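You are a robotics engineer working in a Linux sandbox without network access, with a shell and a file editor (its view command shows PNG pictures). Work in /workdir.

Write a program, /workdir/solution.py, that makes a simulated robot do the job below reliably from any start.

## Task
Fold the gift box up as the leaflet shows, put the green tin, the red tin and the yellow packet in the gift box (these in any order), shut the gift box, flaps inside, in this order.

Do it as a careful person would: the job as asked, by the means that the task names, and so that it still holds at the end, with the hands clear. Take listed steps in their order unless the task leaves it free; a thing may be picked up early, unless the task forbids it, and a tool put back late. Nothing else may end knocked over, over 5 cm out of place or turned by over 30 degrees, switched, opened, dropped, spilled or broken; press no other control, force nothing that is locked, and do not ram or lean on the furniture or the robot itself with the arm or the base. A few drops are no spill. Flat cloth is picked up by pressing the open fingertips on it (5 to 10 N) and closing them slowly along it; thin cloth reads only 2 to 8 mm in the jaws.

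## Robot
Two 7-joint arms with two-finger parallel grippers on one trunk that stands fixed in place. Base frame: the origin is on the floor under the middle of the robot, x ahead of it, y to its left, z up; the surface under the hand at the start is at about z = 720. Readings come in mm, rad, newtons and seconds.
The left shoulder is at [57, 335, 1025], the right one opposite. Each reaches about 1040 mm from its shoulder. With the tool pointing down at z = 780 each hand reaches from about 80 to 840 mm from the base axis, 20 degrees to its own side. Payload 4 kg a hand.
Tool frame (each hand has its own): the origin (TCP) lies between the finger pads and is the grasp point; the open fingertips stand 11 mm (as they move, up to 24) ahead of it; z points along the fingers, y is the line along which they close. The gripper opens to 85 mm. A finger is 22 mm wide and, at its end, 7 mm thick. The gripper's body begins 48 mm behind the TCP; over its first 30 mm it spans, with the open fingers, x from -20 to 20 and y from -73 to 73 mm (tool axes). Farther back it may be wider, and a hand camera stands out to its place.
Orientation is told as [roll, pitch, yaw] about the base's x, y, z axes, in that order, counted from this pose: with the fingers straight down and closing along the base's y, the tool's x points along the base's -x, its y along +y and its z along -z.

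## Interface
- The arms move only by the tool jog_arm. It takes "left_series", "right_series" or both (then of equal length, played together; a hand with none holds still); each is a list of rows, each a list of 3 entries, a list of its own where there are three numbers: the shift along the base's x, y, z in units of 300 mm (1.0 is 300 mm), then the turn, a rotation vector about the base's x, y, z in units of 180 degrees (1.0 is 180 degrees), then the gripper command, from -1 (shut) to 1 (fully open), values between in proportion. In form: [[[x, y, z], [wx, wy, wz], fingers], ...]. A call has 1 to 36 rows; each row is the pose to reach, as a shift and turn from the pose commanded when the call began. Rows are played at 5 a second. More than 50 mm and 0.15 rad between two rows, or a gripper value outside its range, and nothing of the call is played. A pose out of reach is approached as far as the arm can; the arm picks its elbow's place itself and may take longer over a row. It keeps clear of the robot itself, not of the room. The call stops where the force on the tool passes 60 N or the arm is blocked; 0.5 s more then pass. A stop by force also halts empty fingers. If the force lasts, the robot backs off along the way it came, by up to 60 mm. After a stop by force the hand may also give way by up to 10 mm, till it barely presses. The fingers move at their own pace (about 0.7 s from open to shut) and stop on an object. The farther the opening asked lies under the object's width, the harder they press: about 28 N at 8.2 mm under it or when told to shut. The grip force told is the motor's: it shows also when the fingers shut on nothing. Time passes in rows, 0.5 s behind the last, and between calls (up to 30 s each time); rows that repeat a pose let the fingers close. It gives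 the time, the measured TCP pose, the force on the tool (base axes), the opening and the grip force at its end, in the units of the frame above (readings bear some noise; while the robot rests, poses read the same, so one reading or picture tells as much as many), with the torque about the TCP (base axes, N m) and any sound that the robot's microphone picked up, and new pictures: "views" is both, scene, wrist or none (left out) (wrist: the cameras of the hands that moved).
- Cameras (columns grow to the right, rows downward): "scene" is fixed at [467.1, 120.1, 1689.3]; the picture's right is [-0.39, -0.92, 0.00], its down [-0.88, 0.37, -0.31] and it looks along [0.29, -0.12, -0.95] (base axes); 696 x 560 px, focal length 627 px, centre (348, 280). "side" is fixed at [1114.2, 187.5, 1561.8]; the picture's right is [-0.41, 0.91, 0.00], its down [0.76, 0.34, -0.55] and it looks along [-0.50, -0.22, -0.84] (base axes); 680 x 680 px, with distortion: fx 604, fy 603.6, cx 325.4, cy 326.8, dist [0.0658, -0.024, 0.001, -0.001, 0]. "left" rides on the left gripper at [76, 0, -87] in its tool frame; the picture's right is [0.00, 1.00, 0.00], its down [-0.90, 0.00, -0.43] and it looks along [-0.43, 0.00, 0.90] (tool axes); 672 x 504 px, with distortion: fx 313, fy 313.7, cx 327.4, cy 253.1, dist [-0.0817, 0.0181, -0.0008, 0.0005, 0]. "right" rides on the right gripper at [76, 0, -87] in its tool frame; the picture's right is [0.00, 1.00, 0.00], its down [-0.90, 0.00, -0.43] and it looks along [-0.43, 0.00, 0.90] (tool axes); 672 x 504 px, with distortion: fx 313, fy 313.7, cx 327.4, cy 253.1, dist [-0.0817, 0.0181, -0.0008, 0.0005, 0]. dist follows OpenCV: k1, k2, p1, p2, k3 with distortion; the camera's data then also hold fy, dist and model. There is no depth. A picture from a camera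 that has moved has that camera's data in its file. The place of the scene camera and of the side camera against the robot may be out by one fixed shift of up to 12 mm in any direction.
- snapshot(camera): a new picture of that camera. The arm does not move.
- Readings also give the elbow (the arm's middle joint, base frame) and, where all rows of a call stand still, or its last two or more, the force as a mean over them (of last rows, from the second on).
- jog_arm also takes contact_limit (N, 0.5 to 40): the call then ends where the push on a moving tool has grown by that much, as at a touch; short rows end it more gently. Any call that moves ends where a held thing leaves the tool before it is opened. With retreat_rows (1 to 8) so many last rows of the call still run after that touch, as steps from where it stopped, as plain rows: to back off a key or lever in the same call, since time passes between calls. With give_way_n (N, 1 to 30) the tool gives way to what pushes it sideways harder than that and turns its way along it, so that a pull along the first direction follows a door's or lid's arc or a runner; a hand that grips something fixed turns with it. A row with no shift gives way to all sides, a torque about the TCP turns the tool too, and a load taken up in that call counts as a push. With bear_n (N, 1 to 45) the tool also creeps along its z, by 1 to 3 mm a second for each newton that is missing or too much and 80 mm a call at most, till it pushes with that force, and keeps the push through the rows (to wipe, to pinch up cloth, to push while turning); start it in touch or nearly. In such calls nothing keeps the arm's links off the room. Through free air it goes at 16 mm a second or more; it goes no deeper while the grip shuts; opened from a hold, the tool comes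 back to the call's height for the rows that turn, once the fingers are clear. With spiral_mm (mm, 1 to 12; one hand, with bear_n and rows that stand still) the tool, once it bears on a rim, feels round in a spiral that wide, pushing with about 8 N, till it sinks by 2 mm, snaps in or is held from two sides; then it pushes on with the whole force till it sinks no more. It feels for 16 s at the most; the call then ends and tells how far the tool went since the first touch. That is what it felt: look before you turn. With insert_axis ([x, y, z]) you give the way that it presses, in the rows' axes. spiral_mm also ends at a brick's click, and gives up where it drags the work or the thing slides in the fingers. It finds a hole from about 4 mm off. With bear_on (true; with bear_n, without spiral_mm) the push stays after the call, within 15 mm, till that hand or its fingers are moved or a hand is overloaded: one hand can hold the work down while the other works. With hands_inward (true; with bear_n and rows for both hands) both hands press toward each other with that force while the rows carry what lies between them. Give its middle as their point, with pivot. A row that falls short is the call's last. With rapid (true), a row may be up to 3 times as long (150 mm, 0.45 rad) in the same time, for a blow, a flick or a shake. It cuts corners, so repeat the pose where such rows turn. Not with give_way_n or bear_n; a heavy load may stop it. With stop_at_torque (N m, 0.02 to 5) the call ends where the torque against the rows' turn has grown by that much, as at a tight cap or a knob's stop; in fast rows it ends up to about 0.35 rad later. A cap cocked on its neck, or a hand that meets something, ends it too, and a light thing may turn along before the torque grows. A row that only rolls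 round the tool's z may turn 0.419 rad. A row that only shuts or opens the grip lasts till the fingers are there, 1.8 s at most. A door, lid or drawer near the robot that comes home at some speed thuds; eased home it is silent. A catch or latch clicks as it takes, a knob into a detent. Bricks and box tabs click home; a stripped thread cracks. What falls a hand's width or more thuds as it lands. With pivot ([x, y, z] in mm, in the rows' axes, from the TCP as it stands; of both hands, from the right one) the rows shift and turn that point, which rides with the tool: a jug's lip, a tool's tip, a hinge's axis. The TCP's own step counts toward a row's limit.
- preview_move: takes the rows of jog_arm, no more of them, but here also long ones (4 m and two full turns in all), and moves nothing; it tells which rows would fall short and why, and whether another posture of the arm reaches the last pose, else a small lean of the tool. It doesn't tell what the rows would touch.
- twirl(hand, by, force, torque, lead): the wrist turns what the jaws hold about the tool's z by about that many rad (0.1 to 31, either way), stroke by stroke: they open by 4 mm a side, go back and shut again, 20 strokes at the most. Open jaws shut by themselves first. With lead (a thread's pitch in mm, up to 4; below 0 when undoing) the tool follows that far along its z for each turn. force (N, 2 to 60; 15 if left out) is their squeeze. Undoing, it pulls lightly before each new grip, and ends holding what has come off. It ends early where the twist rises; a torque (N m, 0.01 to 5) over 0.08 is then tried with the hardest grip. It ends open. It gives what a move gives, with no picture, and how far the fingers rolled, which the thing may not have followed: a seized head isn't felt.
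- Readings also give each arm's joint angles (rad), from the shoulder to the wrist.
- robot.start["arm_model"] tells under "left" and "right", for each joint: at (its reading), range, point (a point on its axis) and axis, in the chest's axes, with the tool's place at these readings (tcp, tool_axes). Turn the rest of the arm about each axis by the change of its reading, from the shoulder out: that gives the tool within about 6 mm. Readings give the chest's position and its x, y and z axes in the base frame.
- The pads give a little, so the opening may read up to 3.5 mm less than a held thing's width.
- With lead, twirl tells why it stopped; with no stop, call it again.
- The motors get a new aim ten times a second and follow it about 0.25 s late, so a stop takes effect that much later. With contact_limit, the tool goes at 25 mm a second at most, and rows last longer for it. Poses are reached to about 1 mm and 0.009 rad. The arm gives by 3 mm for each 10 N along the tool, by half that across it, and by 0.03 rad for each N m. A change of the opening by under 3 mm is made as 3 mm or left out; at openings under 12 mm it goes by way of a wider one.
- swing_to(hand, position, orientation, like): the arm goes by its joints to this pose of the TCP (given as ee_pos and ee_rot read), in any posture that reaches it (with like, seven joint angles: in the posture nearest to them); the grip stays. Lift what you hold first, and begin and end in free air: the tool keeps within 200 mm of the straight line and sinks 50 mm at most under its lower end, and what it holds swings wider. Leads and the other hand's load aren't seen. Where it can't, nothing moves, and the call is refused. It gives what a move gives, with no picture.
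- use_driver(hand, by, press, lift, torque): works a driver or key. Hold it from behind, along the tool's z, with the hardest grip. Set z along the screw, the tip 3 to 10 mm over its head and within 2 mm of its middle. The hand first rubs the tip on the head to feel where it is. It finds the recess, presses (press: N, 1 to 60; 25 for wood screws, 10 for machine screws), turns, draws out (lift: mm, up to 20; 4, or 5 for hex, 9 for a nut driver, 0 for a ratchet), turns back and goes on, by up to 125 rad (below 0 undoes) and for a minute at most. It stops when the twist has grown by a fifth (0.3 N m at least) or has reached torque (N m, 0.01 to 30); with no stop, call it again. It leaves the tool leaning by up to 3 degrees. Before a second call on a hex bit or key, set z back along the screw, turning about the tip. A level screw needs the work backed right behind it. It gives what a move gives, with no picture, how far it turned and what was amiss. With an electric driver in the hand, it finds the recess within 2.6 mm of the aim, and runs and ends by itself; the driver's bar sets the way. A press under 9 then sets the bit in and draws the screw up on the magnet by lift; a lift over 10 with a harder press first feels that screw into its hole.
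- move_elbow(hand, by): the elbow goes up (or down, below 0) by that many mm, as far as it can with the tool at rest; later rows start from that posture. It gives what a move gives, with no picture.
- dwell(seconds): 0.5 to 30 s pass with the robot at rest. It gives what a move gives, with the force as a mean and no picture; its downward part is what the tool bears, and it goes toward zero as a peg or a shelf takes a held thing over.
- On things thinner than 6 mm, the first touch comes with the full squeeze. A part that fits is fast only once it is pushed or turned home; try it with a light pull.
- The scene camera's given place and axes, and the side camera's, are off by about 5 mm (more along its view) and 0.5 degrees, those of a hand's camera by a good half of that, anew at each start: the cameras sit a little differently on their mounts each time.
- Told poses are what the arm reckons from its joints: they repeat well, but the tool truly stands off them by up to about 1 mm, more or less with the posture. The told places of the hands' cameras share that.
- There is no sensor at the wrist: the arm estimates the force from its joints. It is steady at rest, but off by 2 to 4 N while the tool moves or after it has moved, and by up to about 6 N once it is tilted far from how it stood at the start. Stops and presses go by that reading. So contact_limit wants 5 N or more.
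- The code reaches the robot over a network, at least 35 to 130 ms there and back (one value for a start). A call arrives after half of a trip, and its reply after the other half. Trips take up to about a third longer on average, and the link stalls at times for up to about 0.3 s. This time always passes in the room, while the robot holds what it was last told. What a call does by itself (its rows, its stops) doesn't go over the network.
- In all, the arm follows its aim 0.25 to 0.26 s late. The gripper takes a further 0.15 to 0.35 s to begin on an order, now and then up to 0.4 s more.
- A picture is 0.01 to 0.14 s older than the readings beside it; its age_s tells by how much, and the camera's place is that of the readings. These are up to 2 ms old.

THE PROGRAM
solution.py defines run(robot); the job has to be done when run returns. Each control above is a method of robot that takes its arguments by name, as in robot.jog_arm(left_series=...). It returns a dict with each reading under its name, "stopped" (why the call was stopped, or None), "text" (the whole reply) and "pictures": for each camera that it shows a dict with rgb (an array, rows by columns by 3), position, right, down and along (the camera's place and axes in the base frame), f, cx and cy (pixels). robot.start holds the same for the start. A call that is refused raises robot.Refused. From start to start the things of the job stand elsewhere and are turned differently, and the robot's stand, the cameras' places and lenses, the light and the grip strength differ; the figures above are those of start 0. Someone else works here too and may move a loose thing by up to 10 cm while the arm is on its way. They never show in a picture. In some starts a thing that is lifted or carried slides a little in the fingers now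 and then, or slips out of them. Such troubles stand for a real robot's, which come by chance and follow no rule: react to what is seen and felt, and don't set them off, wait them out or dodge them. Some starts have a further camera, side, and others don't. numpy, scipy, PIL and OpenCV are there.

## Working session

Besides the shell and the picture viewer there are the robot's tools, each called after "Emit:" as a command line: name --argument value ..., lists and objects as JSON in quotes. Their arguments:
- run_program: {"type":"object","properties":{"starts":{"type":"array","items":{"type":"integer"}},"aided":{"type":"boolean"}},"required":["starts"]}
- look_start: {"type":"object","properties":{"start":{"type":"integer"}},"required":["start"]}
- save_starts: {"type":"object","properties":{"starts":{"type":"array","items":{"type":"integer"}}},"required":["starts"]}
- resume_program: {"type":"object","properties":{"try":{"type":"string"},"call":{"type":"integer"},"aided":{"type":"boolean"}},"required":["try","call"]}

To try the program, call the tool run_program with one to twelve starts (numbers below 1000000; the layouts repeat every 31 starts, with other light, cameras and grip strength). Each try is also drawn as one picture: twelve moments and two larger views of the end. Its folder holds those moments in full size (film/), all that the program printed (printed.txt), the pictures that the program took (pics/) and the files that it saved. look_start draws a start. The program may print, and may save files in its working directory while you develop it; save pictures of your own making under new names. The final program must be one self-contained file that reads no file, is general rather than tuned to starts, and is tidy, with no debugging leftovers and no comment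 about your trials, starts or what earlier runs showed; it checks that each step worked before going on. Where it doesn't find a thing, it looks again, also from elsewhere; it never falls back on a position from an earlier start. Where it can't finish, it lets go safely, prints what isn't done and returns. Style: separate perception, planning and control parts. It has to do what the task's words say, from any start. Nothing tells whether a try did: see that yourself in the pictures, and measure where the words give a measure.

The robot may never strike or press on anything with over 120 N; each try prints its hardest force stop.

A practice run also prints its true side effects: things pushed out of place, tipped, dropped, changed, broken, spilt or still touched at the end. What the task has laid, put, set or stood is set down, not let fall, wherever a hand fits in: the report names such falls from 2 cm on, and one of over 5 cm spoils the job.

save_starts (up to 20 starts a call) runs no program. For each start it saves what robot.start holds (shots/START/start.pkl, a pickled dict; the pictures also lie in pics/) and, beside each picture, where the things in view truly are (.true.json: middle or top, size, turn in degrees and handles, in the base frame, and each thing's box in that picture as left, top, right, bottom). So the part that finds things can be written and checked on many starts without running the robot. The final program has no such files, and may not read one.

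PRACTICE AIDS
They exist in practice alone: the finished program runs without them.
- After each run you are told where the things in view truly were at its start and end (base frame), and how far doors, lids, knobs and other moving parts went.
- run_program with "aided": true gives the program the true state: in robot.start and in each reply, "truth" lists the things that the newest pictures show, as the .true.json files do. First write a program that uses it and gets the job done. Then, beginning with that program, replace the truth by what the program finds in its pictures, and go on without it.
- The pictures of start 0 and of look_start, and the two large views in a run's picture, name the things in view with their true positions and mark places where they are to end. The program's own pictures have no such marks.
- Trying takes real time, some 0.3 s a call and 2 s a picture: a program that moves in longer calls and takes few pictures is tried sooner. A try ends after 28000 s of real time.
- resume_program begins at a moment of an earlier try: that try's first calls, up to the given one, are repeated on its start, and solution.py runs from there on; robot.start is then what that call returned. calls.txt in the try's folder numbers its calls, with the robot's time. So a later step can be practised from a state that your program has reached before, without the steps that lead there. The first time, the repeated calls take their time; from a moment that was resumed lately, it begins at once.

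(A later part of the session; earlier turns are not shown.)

Emit:
run_program --starts '[22,1,0,8]' --aided true

```text
start 22: the program ran to its end; ended at 344 s after 226 calls; force stops 0; side effects: none; picture: runs/053_start22/film.png
truly, at the start (base frame, mm): gift box middle [664.0, -268.0, 721.0], turned 163.0 degrees; green tin middle [795.0, 42.0, 735.0], turned -88.0 degrees; gift box inside top [664.0, -270.0, 723.0], turned 163.0 degrees; red tin middle [700.0, 38.0, 735.0], turned -88.0 degrees; yellow packet middle [600.0, 35.0, 735.0], turned -88.0 degrees; gift box right back ear middle [526.0, -333.0, 721.0], turned to 0.0 degrees (shut 90.0, open 0.0); gift box right side middle [556.0, -235.0, 721.0], turned to -0.0 degrees (shut 90.0, open 0.0); gift box right lid wing middle [507.0, -434.0, 721.0], turned to 0.0 degrees (shut 90.0, open 0.0); narrow parts board middle [695.0, 38.0, 723.0], turned -88.0 degrees; gift box back wall middle [634.0, -367.0, 721.0], turned to -0.0 degrees (shut 90.0, open 0.0); gift box right front ear middle [586.0, -137.0, 721.0], turned to -0.0 degrees (shut 90.0, open 0.0); gift box lid middle [606.0, -461.0, 721.0], turned to 0.0 degrees (shut 90.0, open 0.0); gift box front wall middle [694.0, -169.0, 721.0], turned to -0.0 degrees (shut 90.0, open 0.0); gift box wall top middle [703.0, -141.0, 721.0], turned to -0.0 degrees (shut 90.0, open 0.0); gift box lid flap middle [579.0, -550.0, 721.0], turned to 0.0 degrees (shut 90.0, open 0.0); gift box left back ear middle [743.0, -399.0, 721.0], turned to 0.0 degrees (shut 90.0, open 0.0)
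truly, at the end (base frame, mm): gift box middle [582.0, -262.0, 721.0], turned -180.0 degrees; green tin middle [795.0, 42.0, 735.0], turned -88.0 degrees; gift box inside top [582.0, -264.0, 723.0], turned -180.0 degrees; red tin middle [700.0, 38.0, 735.0], turned -88.0 degrees; yellow packet middle [600.0, 35.0, 735.0], turned -88.0 degrees; gift box right lid wing middle [482.0, -468.0, 722.0], turned to -0.0 degrees (shut 90.0, open 0.0); gift box lid flap middle [584.0, -557.0, 721.0], turned to -0.0 degrees (shut 90.0, open 0.0); gift box lid middle [584.0, -464.0, 722.0], turned to -0.0 degrees (shut 90.0, open 0.0); gift box right back ear middle [525.0, -337.0, 748.0], turned to 88.6 degrees (shut 90.0, open 0.0); gift box back wall middle [583.0, -366.0, 722.0], turned to 0.0 degrees (shut 90.0, open 0.0); gift box right side middle [495.0, -263.0, 748.0], turned to 89.3 degrees (shut 90.0, open 0.0); gift box left lid wing middle [686.0, -466.0, 722.0], turned to 0.0 degrees (shut 90.0, open 0.0); gift box left back ear middle [641.0, -336.0, 749.0], turned to 88.9 degrees (shut 90.0, open 0.0)
truly, parts that move: gift box right back ear turns from 90 (shut) to 0 (open) degrees: 0 at the start, -41.1 to 148.9 on the way, 88.6 at the end; gift box right side turns from 90 (shut) to 0 (open) degrees: -0 at the start, -0.1 to 149.9 on the way, 89.3 at the end; gift box right lid wing turns from 90 (shut) to 0 (open) degrees: 0 at the start, 0 to 0 on the way, -0 at the end; gift box back wall turns from 90 (shut) to 0 (open) degrees: -0 at the start, -0 to 0.1 on the way, 0 at the end; gift box right front ear turns from 90 (shut) to 0 (open) degrees: -0 at the start, -41.1 to 0.1 on the way, -20.4 at the end; gift box lid turns from 90 (shut) to 0 (open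) degrees: 0 at the start, -0.1 to 0 on the way, -0 at the end; gift box front wall turns from 90 (shut) to 0 (open) degrees: -0 at the start, -0 to 0.1 on the way, 0 at the end; gift box wall top turns from 90 (shut) to 0 (open) degrees: -0 at the start, -0 to -0 on the way, -0 at the end
[198] RETRY fold the near front ear
[206] RETRY fold the near front ear
[214] RETRY fold the near front ear
[222] RETRY fold the near front ear
TROUBLE after fold the near front ear could not fold the near front ear

start 1: the program ran to its end; ended at 952 s after 570 calls; force stops 0; side effects: none; picture: runs/053_start1/film.png
truly, at the start (base frame, mm): gift box middle [611.0, -227.0, 721.0], turned -167.0 degrees; green tin middle [767.0, 274.0, 735.0], turned -20.0 degrees; gift box inside top [612.0, -229.0, 723.0], turned -167.0 degrees; red tin middle [735.0, 185.0, 735.0], turned -20.0 degrees; yellow packet middle [702.0, 91.0, 735.0], turned -20.0 degrees; gift box right side middle [501.0, -253.0, 721.0], turned to -0.0 degrees (shut 90.0, open 0.0); gift box right back ear middle [524.0, -353.0, 721.0], turned to 0.0 degrees (shut 90.0, open 0.0); gift box right front ear middle [478.0, -153.0, 721.0], turned to -0.0 degrees (shut 90.0, open 0.0); gift box back wall middle [635.0, -328.0, 721.0], turned to -0.0 degrees (shut 90.0, open 0.0); gift box front wall middle [588.0, -127.0, 721.0], turned to -0.0 degrees (shut 90.0, open 0.0); narrow parts board middle [733.0, 180.0, 723.0], turned -20.0 degrees; gift box right lid wing middle [558.0, -450.0, 721.0], turned to 0.0 degrees (shut 90.0, open 0.0); gift box wall top middle [581.0, -98.0, 721.0], turned to -0.0 degrees (shut 90.0, open 0.0); gift box inner wall middle [574.0, -69.0, 721.0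], turned to -0.0 degrees (shut 90.0, open 0.0); gift box lid middle [657.0, -423.0, 721.0], turned to 0.0 degrees (shut 90.0, open 0.0); gift box left side middle [721.0, -202.0, 721.0], turned to -0.0 degrees (shut 90.0, open 0.0)
truly, at the end (base frame, mm): gift box middle [533.0, -67.0, 721.0], turned -179.0 degrees; gift box wall top middle [531.0, 6.0, 775.0], turned to 86.6 degrees (shut 90.0, open 0.0)
truly, parts that move: gift box right side turns from 90 (shut) to 0 (open) degrees: -0 at the start, -0 to 151.3 on the way, 89.8 at the end; gift box right back ear turns from 90 (shut) to 0 (open) degrees: 0 at the start, -46.7 to 150.4 on the way, 89.5 at the end; gift box right front ear turns from 90 (shut) to 0 (open) degrees: -0 at the start, -46.7 to 150.1 on the way, 89.6 at the end; gift box back wall turns from 90 (shut) to 0 (open) degrees: -0 at the start, -0.5 to 90.5 on the way, 87.7 at the end; gift box front wall turns from 90 (shut) to 0 (open) degrees: -0 at the start, -0 to 90.5 on the way, 89.5 at the end; gift box right lid wing turns from 90 (shut) to 0 (open) degrees: 0 at the start, -0.5 to 163.3 on the way, 97 at the end; gift box wall top turns from 90 (shut) to 0 (open) degrees: -0 at the start, -0 to 98 on the way, 86.6 at the end; gift box inner wall turns from 90 (shut) to 0 (open) degrees: -0 at the start, -0 to 109 on the way, 92.6 at the end
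DONE 87.7 93.1 86.7 g(-43,40,0 y170 t0) r(-43,-24,0 y173 t0) y(30,2,0 y180 t0)

start 0: the program ran to its end; ended at 976 s after 589 calls; force stops 0; side effects: none; picture: runs/053_start0/film.png
truly, at the start (base frame, mm): gift box middle [633.0, -46.0, 721.0], turned -161.0 degrees; green tin middle [710.0, 205.0, 735.0], turned 84.0 degrees; gift box inside top [634.0, -47.0, 723.0], turned -161.0 degrees; red tin middle [805.0, 195.0, 735.0], turned 84.0 degrees; yellow packet middle [904.0, 185.0, 735.0], turned 84.0 degrees; gift box right back ear middle [560.0, -180.0, 721.0], turned to 0.0 degrees (shut 90.0, open 0.0); gift box right side middle [526.0, -83.0, 721.0], turned to -0.0 degrees (shut 90.0, open 0.0); gift box right lid wing middle [604.0, -272.0, 721.0], turned to 0.0 degrees (shut 90.0, open 0.0); gift box back wall middle [667.0, -143.0, 721.0], turned to -0.0 degrees (shut 90.0, open 0.0); gift box right front ear middle [493.0, 14.0, 721.0], turned to -0.0 degrees (shut 90.0, open 0.0); gift box lid middle [700.0, -236.0, 721.0], turned to 0.0 degrees (shut 90.0, open 0.0); gift box inner wall middle [580.0, 108.0, 721.0], turned to -0.0 degrees (shut 90.0, open 0.0); gift box front wall middle [599.0, 52.0, 721.0], turned to -0.0 degrees (shut 90.0, open 0.0); gift box wall top middle [589.0, 80.0, 721.0], turned to -0.0 degrees (shut 90.0, open 0.0); gift box left back ear middle [774.0, -105.0, 721.0], turned to 0.0 degrees (shut 90.0, open 0.0); gift box lid flap middle [730.0, -324.0, 721.0], turned to 0.0 degrees (shut 90.0, open 0.0)
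truly, at the end (base frame, mm): gift box middle [584.0, -68.0, 721.0], turned -180.0 degrees
truly, parts that move: gift box right back ear turns from 90 (shut) to 0 (open) degrees: 0 at the start, -45.2 to 149.1 on the way, 89.5 at the end; gift box right side turns from 90 (shut) to 0 (open) degrees: -0 at the start, -0 to 150.9 on the way, 90.3 at the end; gift box right lid wing turns from 90 (shut) to 0 (open) degrees: 0 at the start, -1.5 to 159.7 on the way, 95.2 at the end; gift box back wall turns from 90 (shut) to 0 (open) degrees: -0 at the start, -0.3 to 90.5 on the way, 87.7 at the end; gift box right front ear turns from 90 (shut) to 0 (open) degrees: -0 at the start, -45.2 to 150.1 on the way, 89.6 at the end; gift box lid turns from 90 (shut) to 0 (open) degrees: 0 at the start, -0.4 to 93.2 on the way, 93.2 at the end; gift box inner wall turns from 90 (shut) to 0 (open) degrees: -0 at the start, -0 to 109.8 on the way, 92.9 at the end; gift box front wall turns from 90 (shut) to 0 (open) degrees: -0 at the start, -0 to 90.5 on the way, 89.5 at the end
DONE 87.7 93.2 86.6 g(-43,39,0 y278 t0) r(-44,-24,0 y274 t0) y(30,2,0 y180 t0)

start 8: the program ran to its end; ended at 1121 s after 667 calls; force stops 1, the hardest at 67 N; side effects: none; picture: runs/053_start8/film.png
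truly, at the start (base frame, mm): gift box middle [501.0, -244.0, 721.0], turned -179.0 degrees; green tin middle [465.0, 135.0, 735.0], turned 63.0 degrees; gift box inside top [501.0, -246.0, 723.0], turned -179.0 degrees; red tin middle [550.0, 91.0, 735.0], turned 63.0 degrees; yellow packet middle [639.0, 45.0, 735.0], turned 63.0 degrees; gift box back wall middle [502.0, -347.0, 721.0], turned to -0.0 degrees (shut 90.0, open 0.0); gift box left back ear middle [615.0, -345.0, 721.0], turned to 0.0 degrees (shut 90.0, open 0.0); gift box left side middle [614.0, -243.0, 721.0], turned to -0.0 degrees (shut 90.0, open 0.0); gift box lid middle [503.0, -445.0, 721.0], turned to 0.0 degrees (shut 90.0, open 0.0); narrow parts board middle [554.0, 89.0, 723.0], turned 63.0 degrees; gift box left lid wing middle [605.0, -447.0, 721.0], turned to 0.0 degrees (shut 90.0, open 0.0); gift box right back ear middle [389.0, -348.0, 721.0], turned to 0.0 degrees (shut 90.0, open 0.0); gift box right side middle [387.0, -245.0, 721.0], turned to -0.0 degrees (shut 90.0, open 0.0); gift box right lid wing middle [400.0, -449.0, 721.0], turned to 0.0 degrees (shut 90.0, open 0.0); gift box front wall middle [500.0, -141.0, 721.0], turned to -0.0 degrees (shut 90.0, open 0.0); gift box left front ear middle [613.0, -140.0, 721.0], turned to -0.0 degrees (shut 90.0, open 0.0)
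truly, at the end (base frame, mm): gift box middle [478.0, -126.0, 721.0], turned -179.0 degrees; narrow parts board middle [554.0, 89.0, 723.0], turned 63.0 degrees; gift box right back ear middle [422.0, -200.0, 748.0], turned to 89.6 degrees (shut 90.0, open 0.0); gift box back wall middle [479.0, -203.0, 748.0], turned to 87.7 degrees (shut 90.0, open 0.0)
truly, parts that move: gift box back wall turns from 90 (shut) to 0 (open) degrees: -0 at the start, -0.1 to 90.5 on the way, 87.7 at the end; gift box left back ear turns from 90 (shut) to 0 (open) degrees: 0 at the start, -32.4 to 149.2 on the way, 89.8 at the end; gift box left side turns from 90 (shut) to 0 (open) degrees: -0 at the start, -0 to 147.9 on the way, 89.4 at the end; gift box lid turns from 90 (shut) to 0 (open) degrees: 0 at the start, -1.1 to 93 on the way, 93 at the end; gift box left lid wing turns from 90 (shut) to 0 (open) degrees: 0 at the start, 0 to 160.2 on the way, 95.1 at the end; gift box right back ear turns from 90 (shut) to 0 (open) degrees: 0 at the start, -38.3 to 149.6 on the way, 89.6 at the end; gift box right side turns from 90 (shut) to 0 (open) degrees: -0 at the start, -0 to 149.2 on the way, 89.4 at the end; gift box right lid wing turns from 90 (shut) to 0 (open) degrees: 0 at the start, 0 to 164.8 on the way, 98 at the end
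[302] RETRY lock the front wall
[380] RETRY fold the near wing
[411] RETRY fold the near wing
DONE 87.7 93.0 86.8 g(-43,40,0 y273 t0) r(-43,-24,0 y269 t0) y(29,1,0 y180 t0)
```

```bash
cd /workdir; for s in 22 1 0 8; do echo == $s; grep '^#' runs/053_start$s/log.txt | grep -v bent | cut -c1-150; done
```

```text
== 22
# share -2 (0, 'right') 45
# share 48 (0, 'left') 20
# [60] fold the near side True t=99: 581,-246,164 t0 NBE=-21 NFE=-21
# [81] slide the box True t=134: 579,-255,-180 t0 NBE=-20 NFE=-21
# share 30 (3, 'right') 30
# [110] fold the far side True t=195: 579,-258,180 t0 NBE=-20 FBE=-13 NFE=-20 FFE=-13
# share 46 (0, 'right') 20
# [138] fold the near back ear True t=249: 581,-260,-180 t0 FBE=-13 NFE=-20 FFE=-13
# share 99 (0, 'right') 0
# [157] fold the far back ear True t=275: 581,-260,-180 t0 NFE=-20 FFE=-13
# share 20 (0, 'right') 30
# [186] fold the far front ear True t=327: 582,-262,-180 t0 NFE=-20
# fold the near front ear: there is no way to hold the box while folding it
# [198] fold the near front ear False t=340: 582,-262,-180 t0 NFE=-20?
# fold the near front ear: there is no way to hold the box while folding it
# [206] fold the near front ear False t=340: 582,-262,-180 t0 NFE=-20?
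# fold the near front ear: there is no way to hold the box while folding it
# [214] fold the near front ear False t=340: 582,-262,-180 t0 NFE=-20?
# fold the near front ear: there is no way to hold the box while folding it
# [222] fold the near front ear False t=340: 582,-262,-180 t0 NFE=-20?
# [226] end: 582,-262,-180 t0 NFE=-20? | l F=0,1,0 e=0,-0,0 w=0/24 | r F=1,1,0 e=1,-0,-0 w=41/0
== 1
# share 41 (0, 'right') 45
# share 41 (0, 'right') 45
# [50] fold the near side True t=88: 614,-228,-167 t0 NBE=-24 NFE=-24
# [72] slide the box True t=133: 526,-220,-180 t0 NBE=-24 NFE=-24
# share 29 (3, 'right') 30
# [100] fold the far side True t=190: 527,-222,-180 t0 NBE=-24 FBE=-13 NFE=-24 FFE=-13
# share 46 (0, 'right') 20
# [128] fold the near back ear True t=239: 528,-223,-180 t0 FBE=-13 NFE=-24 FFE=-13
# share 46 (0, 'right') 20
# [155] fold the far back ear True t=290: 528,-224,-180 t0 NFE=-24 FFE=-13
# share 24 (0, 'right') 30
# [184] fold the far front ear True t=337: 528,-225,-180 t0 NFE=-24
# share 40 (0, 'left') 10
# [211] fold the near front ear True t=405: 529,-224,-180 t0 
# share 51 (0, 'left') 10
# [240] raise the inner wall True t=447: 531,-232,179 t0 front=11 top=51 inner=3
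# share 38 (4, 'left') 20
# [266] fold the front True t=487: 531,-231,179 t0 front=28 top=52 inner=3
# share 24 (1, 'left') 30
# [286]    rolled: 533,-232,179 t0 front=90 top=71 inner=109 | l F=0,-5,2 e=-0,-1,2 w=9/32 | r F=-2,-2,32 e=5,-1,16 w=0/33
# [287] heard: click, click
# [290]    pressed: 532,-231,180 t0 front=90 top=87 inner=93 | l F=-1,2,30 e=1,-4,22 w=10/32 | r F=-1,-2,31 e=5,0,16 w=0/33
# [296] lock the front wall True t=542: 532,-231,180 t0 front=90 top=86 inner=93
# [318] slide the box True t=569: 528,-69,180 t0 front=90 top=86 inner=93
# share 27 (1, 'right') 38
# [346] fold the near wing True t=627: 531,-70,-179 t0 front=90? top=86 inner=93 NW=98
# share 45 (0, 'right') 20
# [378] fold the far wing True t=698: 531,-71,-179 t0 front=90? top=86 inner=93 NW=98 FW=96
# share 51 (0, 'right') 10
# [408] fold the flap True t=752: 533,-71,-179 t0 front=90 top=86 inner=93 flap=58 NW=98 FW=96
# share 47 (0, 'right') 20
# [435] fold the back True t=785: 533,-71,-179 t0 front=90 top=86 inner=93 back=39 flap=58 NW=98? FW=96
# g(-43,40,0 y169 t0) r(-43,-23,0 y173 t0) y(30,2,0 y180 t0)
# [541]    over: 533,-71,-179 t0 front=90 top=87 inner=93 back=90 lid=48 flap=58 NW=98 FW=96 | l F=-2,1,16 e=1,-2,10 w=0/33 | r F=1,-2,1 e=1,0,0 w=64/
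# [547]    tuck: 534,-72,-179 t0 front=90 top=87 inner=93 back=85 lid=70 flap=104 NW=98 FW=95 | l F=1,6,2 e=0,2,-0 w=0/33 | r F=1,-4,1 e=2,-2,-0 w=62/
# [549]    tuck: 534,-72,-179 t0 front=90 top=87 inner=93 back=86 lid=75 flap=108 NW=97 FW=95 | l F=-1,5,-1 e=0,3,-0 w=0/33 | r F=-1,-4,0 e=2,-2,-0 w=
# [555]    home: 533,-67,-179 t0 front=90 top=87 inner=93 back=88 lid=93 flap=87 NW=97 FW=95 | l F=1,-0,0 e=0,0,0 w=0/33 | r F=-0,-1,1 e=1,0,-0 w=54/0
# [563] shut the lid True t=926: 533,-67,-179 t0 front=90 top=87 inner=93 back=88 lid=93 flap=87 NW=97 FW=95
== 0
# share 45 (0, 'right') 30
# share 45 (0, 'right') 30
# [48] fold the near side True t=75: 638,-45,-161 t0 NBE=-23 NFE=-23
# [70] slide the box True t=119: 578,-221,-180 t0 NBE=-23 NFE=-23
# share 30 (3, 'right') 30
# [100] fold the far side True t=176: 578,-223,180 t0 NBE=-23 FBE=-13 NFE=-23 FFE=-13
# share 46 (0, 'right') 20
# [128] fold the near back ear True t=224: 579,-224,180 t0 FBE=-13 NFE=-23 FFE=-13
# share 46 (0, 'right') 20
# [155] fold the far back ear True t=276: 580,-225,180 t0 NFE=-23 FFE=-13
# share 24 (0, 'right') 30
# [184] fold the far front ear True t=320: 580,-226,-179 t0 NFE=-23
# share 41 (0, 'left') 10
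# [211] fold the near front ear True t=385: 581,-225,-179 t0 
# share 51 (0, 'left') 10
# [240] raise the inner wall True t=439: 584,-233,-180 t0 front=12 top=50 inner=3
# share 38 (4, 'left') 20
# [267] fold the front True t=491: 584,-232,-180 t0 front=29 top=50 inner=3
# share 25 (1, 'left') 30
# [287]    rolled: 584,-231,-179 t0 front=90 top=70 inner=110 | l F=-1,1,-1 e=-1,1,1 w=9/27 | r F=-3,-1,31 e=5,2,19 w=0/18
# [288] heard: click, click
# [293]    pressed: 584,-232,-180 t0 front=90 top=91 inner=90 | l F=-3,1,33 e=1,-7,27 w=10/28 | r F=-2,-1,29 e=5,1,19 w=0/18
# [299] lock the front wall True t=548: 584,-232,-180 t0 front=90 top=88 inner=91
# [321] slide the box True t=576: 578,-67,180 t0 front=90 top=87 inner=93
# share 35 (0, 'right') 30
# [349] fold the near wing True t=629: 581,-69,-179 t0 front=90? top=87 inner=93 NW=96
# share 38 (1, 'right') 38
# [381] fold the far wing True t=698: 582,-71,-180 t0 front=90? top=86 inner=93 NW=96 FW=100
# share 49 (0, 'right') 20
# [412] fold the flap True t=754: 583,-72,-180 t0 front=90 top=86 inner=93 flap=56 NW=96 FW=100
# share 47 (0, 'right') 20
# [439] fold the back True t=787: 584,-72,-180 t0 front=90 top=86 inner=93 back=38 flap=56 NW=96 FW=100?
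# g(-43,39,0 y278 t0) r(-44,-24,0 y274 t0) y(30,2,0 y180 t0)
# [560]    over: 584,-72,-180 t0 front=90 top=86 inner=93 back=90 lid=47 flap=56 NW=96 FW=100 | l F=-2,1,17 e=3,-2,12 w=0/18 | r F=1,-1,1 e=0,-1,0 w=6
# [566]    tuck: 584,-72,-180 t0 front=90 top=86 inner=93 back=85 lid=70 flap=102 NW=95 FW=99 | l F=0,3,3 e=0,2,1 w=0/18 | r F=-2,-4,-1 e=0,-2,-0 w=60
# [568]    tuck: 584,-72,180 t0 front=90 top=86 inner=93 back=86 lid=74 flap=106 NW=95 FW=99 | l F=0,4,2 e=1,2,1 w=0/18 | r F=-0,-2,0 e=0,-2,-0 w=60/2
# [574]    home: 584,-68,-180 t0 front=90 top=86 inner=93 back=88 lid=93 flap=87 NW=95 FW=99 | l F=1,-1,2 e=0,0,0 w=0/18 | r F=0,-1,0 e=1,-0,0 w=54/0
# [582] shut the lid True t=950: 584,-68,-180 t0 front=90 top=86 inner=93 back=88 lid=93 flap=87 NW=95 FW=99
== 8
# share 48 (0, 'left') 20
# share 48 (0, 'left') 20
# [44] STOP stopped in row 6 (left hand): the held thing left the tool; the commanded pose is now the measured one
# [51] fold the near side True t=73: 504,-244,-179 t0 NBE=-19 NFE=-19
# [72] slide the box True t=101: 470,-260,-180 t0 NBE=-19 NFE=-19
# share 48 (0, 'right') 20
# [100] fold the far side True t=157: 470,-261,-180 t0 NBE=-19 FBE=-15 NFE=-19 FFE=-16
# share 46 (0, 'right') 20
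# [128] fold the near back ear True t=207: 470,-261,-180 t0 FBE=-15 NFE=-19 FFE=-15
# share 46 (0, 'right') 20
# [155] fold the far back ear True t=259: 471,-262,180 t0 NFE=-19 FFE=-15
# share 28 (0, 'right') 20
# [183] fold the far front ear True t=305: 472,-263,-180 t0 NFE=-19
# share 21 (1, 'left') 20
# [210] fold the near front ear True t=358: 472,-263,-180 t0 
# share 48 (2, 'left') 10
# [239] raise the inner wall True t=404: 474,-270,180 t0 front=12 top=54 inner=3
# share 38 (4, 'left') 20
# [265] fold the front True t=441: 474,-270,180 t0 front=28 top=54 inner=3
# share 24 (0, 'left') 30
# [284]    rolled: 474,-267,-179 t0 front=81 top=30 inner=98 | l F=5,-15,-7 e=-2,-8,-1 w=49/33 | r F=-2,3,37 e=0,3,15 w=0/29
# [291]    pressed: 464,-260,-173 t0 front=80 top=31 inner=97 | l F=1,-0,27 e=-0,-7,21 w=51/39 | r F=-7,8,36 e=-4,8,15 w=0/29
# [292] STOP stopped in row 6 (right hand): the force on the tool passed its limit at 67 N (the readings are from after the
# lock the front wall: stopped in row 6 (right hand): the force on the tool passed its limit at 67 N (the readings are from after the stop); the comma
# [302] lock the front wall False t=503: 461,-279,-172 t0 front=49? top=25? inner=62? NW=1
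# share 27 (2, 'left') 30
# [319]    rolled: 461,-279,-172 t0 front=90 top=66 inner=114 NW=1? | l F=3,-2,4 e=1,0,1 w=9/19 | r F=1,-2,32 e=4,0,15 w=0/28
# [323] heard: click, click
# [324]    pressed: 460,-279,-172 t0 front=90 top=81 inner=99 NW=1? | l F=3,-4,28 e=0,-6,20 w=10/39 | r F=0,-2,31 e=4,1,15 w=0/29
# [330] lock the front wall True t=544: 459,-279,-171 t0 front=90 top=78 inner=101 lid=-1 NW=1?
# [352] slide the box True t=574: 470,-119,180 t0 front=90 top=77 inner=102 lid=-1? NW=1?
# share 27 (1, 'right') 38
# [380] fold the near wing False t=632: 471,-122,-180 t0 front=90? top=77 inner=102
# share 27 (1, 'right') 38
# [411] fold the near wing False t=708: 471,-124,-179 t0 front=90? top=77 inner=102
# share 28 (1, 'right') 38
# [442] fold the near wing True t=785: 475,-124,-178 t0 front=90? top=77 inner=102 NW=99
# share 45 (0, 'right') 20
# [474] fold the far wing True t=858: 476,-126,-179 t0 front=90? top=77 inner=102 NW=99 FW=96
# share 49 (0, 'right') 20
# [505] fold the flap True t=918: 477,-127,-179 t0 front=90? top=77 inner=102 flap=58 NW=99 FW=96
# share 47 (0, 'right') 20
# [532] fold the back True t=951: 478,-127,-179 t0 front=90 top=77 inner=102 back=38 flap=58 NW=99 FW=96?
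# g(-43,40,0 y273 t0) r(-43,-23,0 y269 t0) y(29,2,0 y180 t0)
# [638]    over: 478,-127,-179 t0 front=90 top=77 inner=102 back=90 lid=48 flap=58 NW=99 FW=96 | l F=-2,-1,20 e=3,-2,13 w=0/29 | r F=3,-4,1 e=1,-1,-0 
# [644]    tuck: 478,-128,-179 t0 front=90 top=76 inner=102 back=85 lid=70 flap=105 NW=98 FW=96 | l F=1,0,1 e=0,2,0 w=0/28 | r F=2,-8,-1 e=1,-2,-0 w=6
# [646]    tuck: 478,-128,-179 t0 front=90 top=76 inner=102 back=86 lid=74 flap=109 NW=98 FW=95 | l F=1,2,1 e=0,2,-0 w=0/29 | r F=2,-7,-1 e=1,-2,-1 w=
# [652]    home: 478,-126,-179 t0 front=90 top=76 inner=102 back=88 lid=93 flap=87 NW=98 FW=95 | l F=0,-2,-0 e=0,0,0 w=0/29 | r F=1,-1,-1 e=1,-0,-1 w=
# [660] shut the lid True t=1094: 478,-126,-179 t0 front=90 top=76 inner=102 back=88 lid=93 flap=87 NW=98 FW=95
```

```bash
cd /workdir && ls && ls dev && wc -l core.py dev/*.py
```

```text
__pycache__
core.py
dev
pics
runs
shots
solution.py
start0
__pycache__
a.png
b.png
c.png
clear.py
edges.json
full_aided.py
geo.py
harness.py
lib.py
sheet.py
shut_test.py
t1.py
t2.py
t3.py
t4.py
t5.py
t6.py
t7.py
t8.py
 1355 core.py
   68 dev/clear.py
   34 dev/full_aided.py
   21 dev/geo.py
   62 dev/harness.py
  137 dev/lib.py
   14 dev/sheet.py
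   30 dev/shut_test.py
   25 dev/t1.py
   21 dev/t2.py
   21 dev/t3.py
   34 dev/t4.py
   15 dev/t5.py
   15 dev/t6.py
   20 dev/t7.py
   38 dev/t8.py
 1910 total
```

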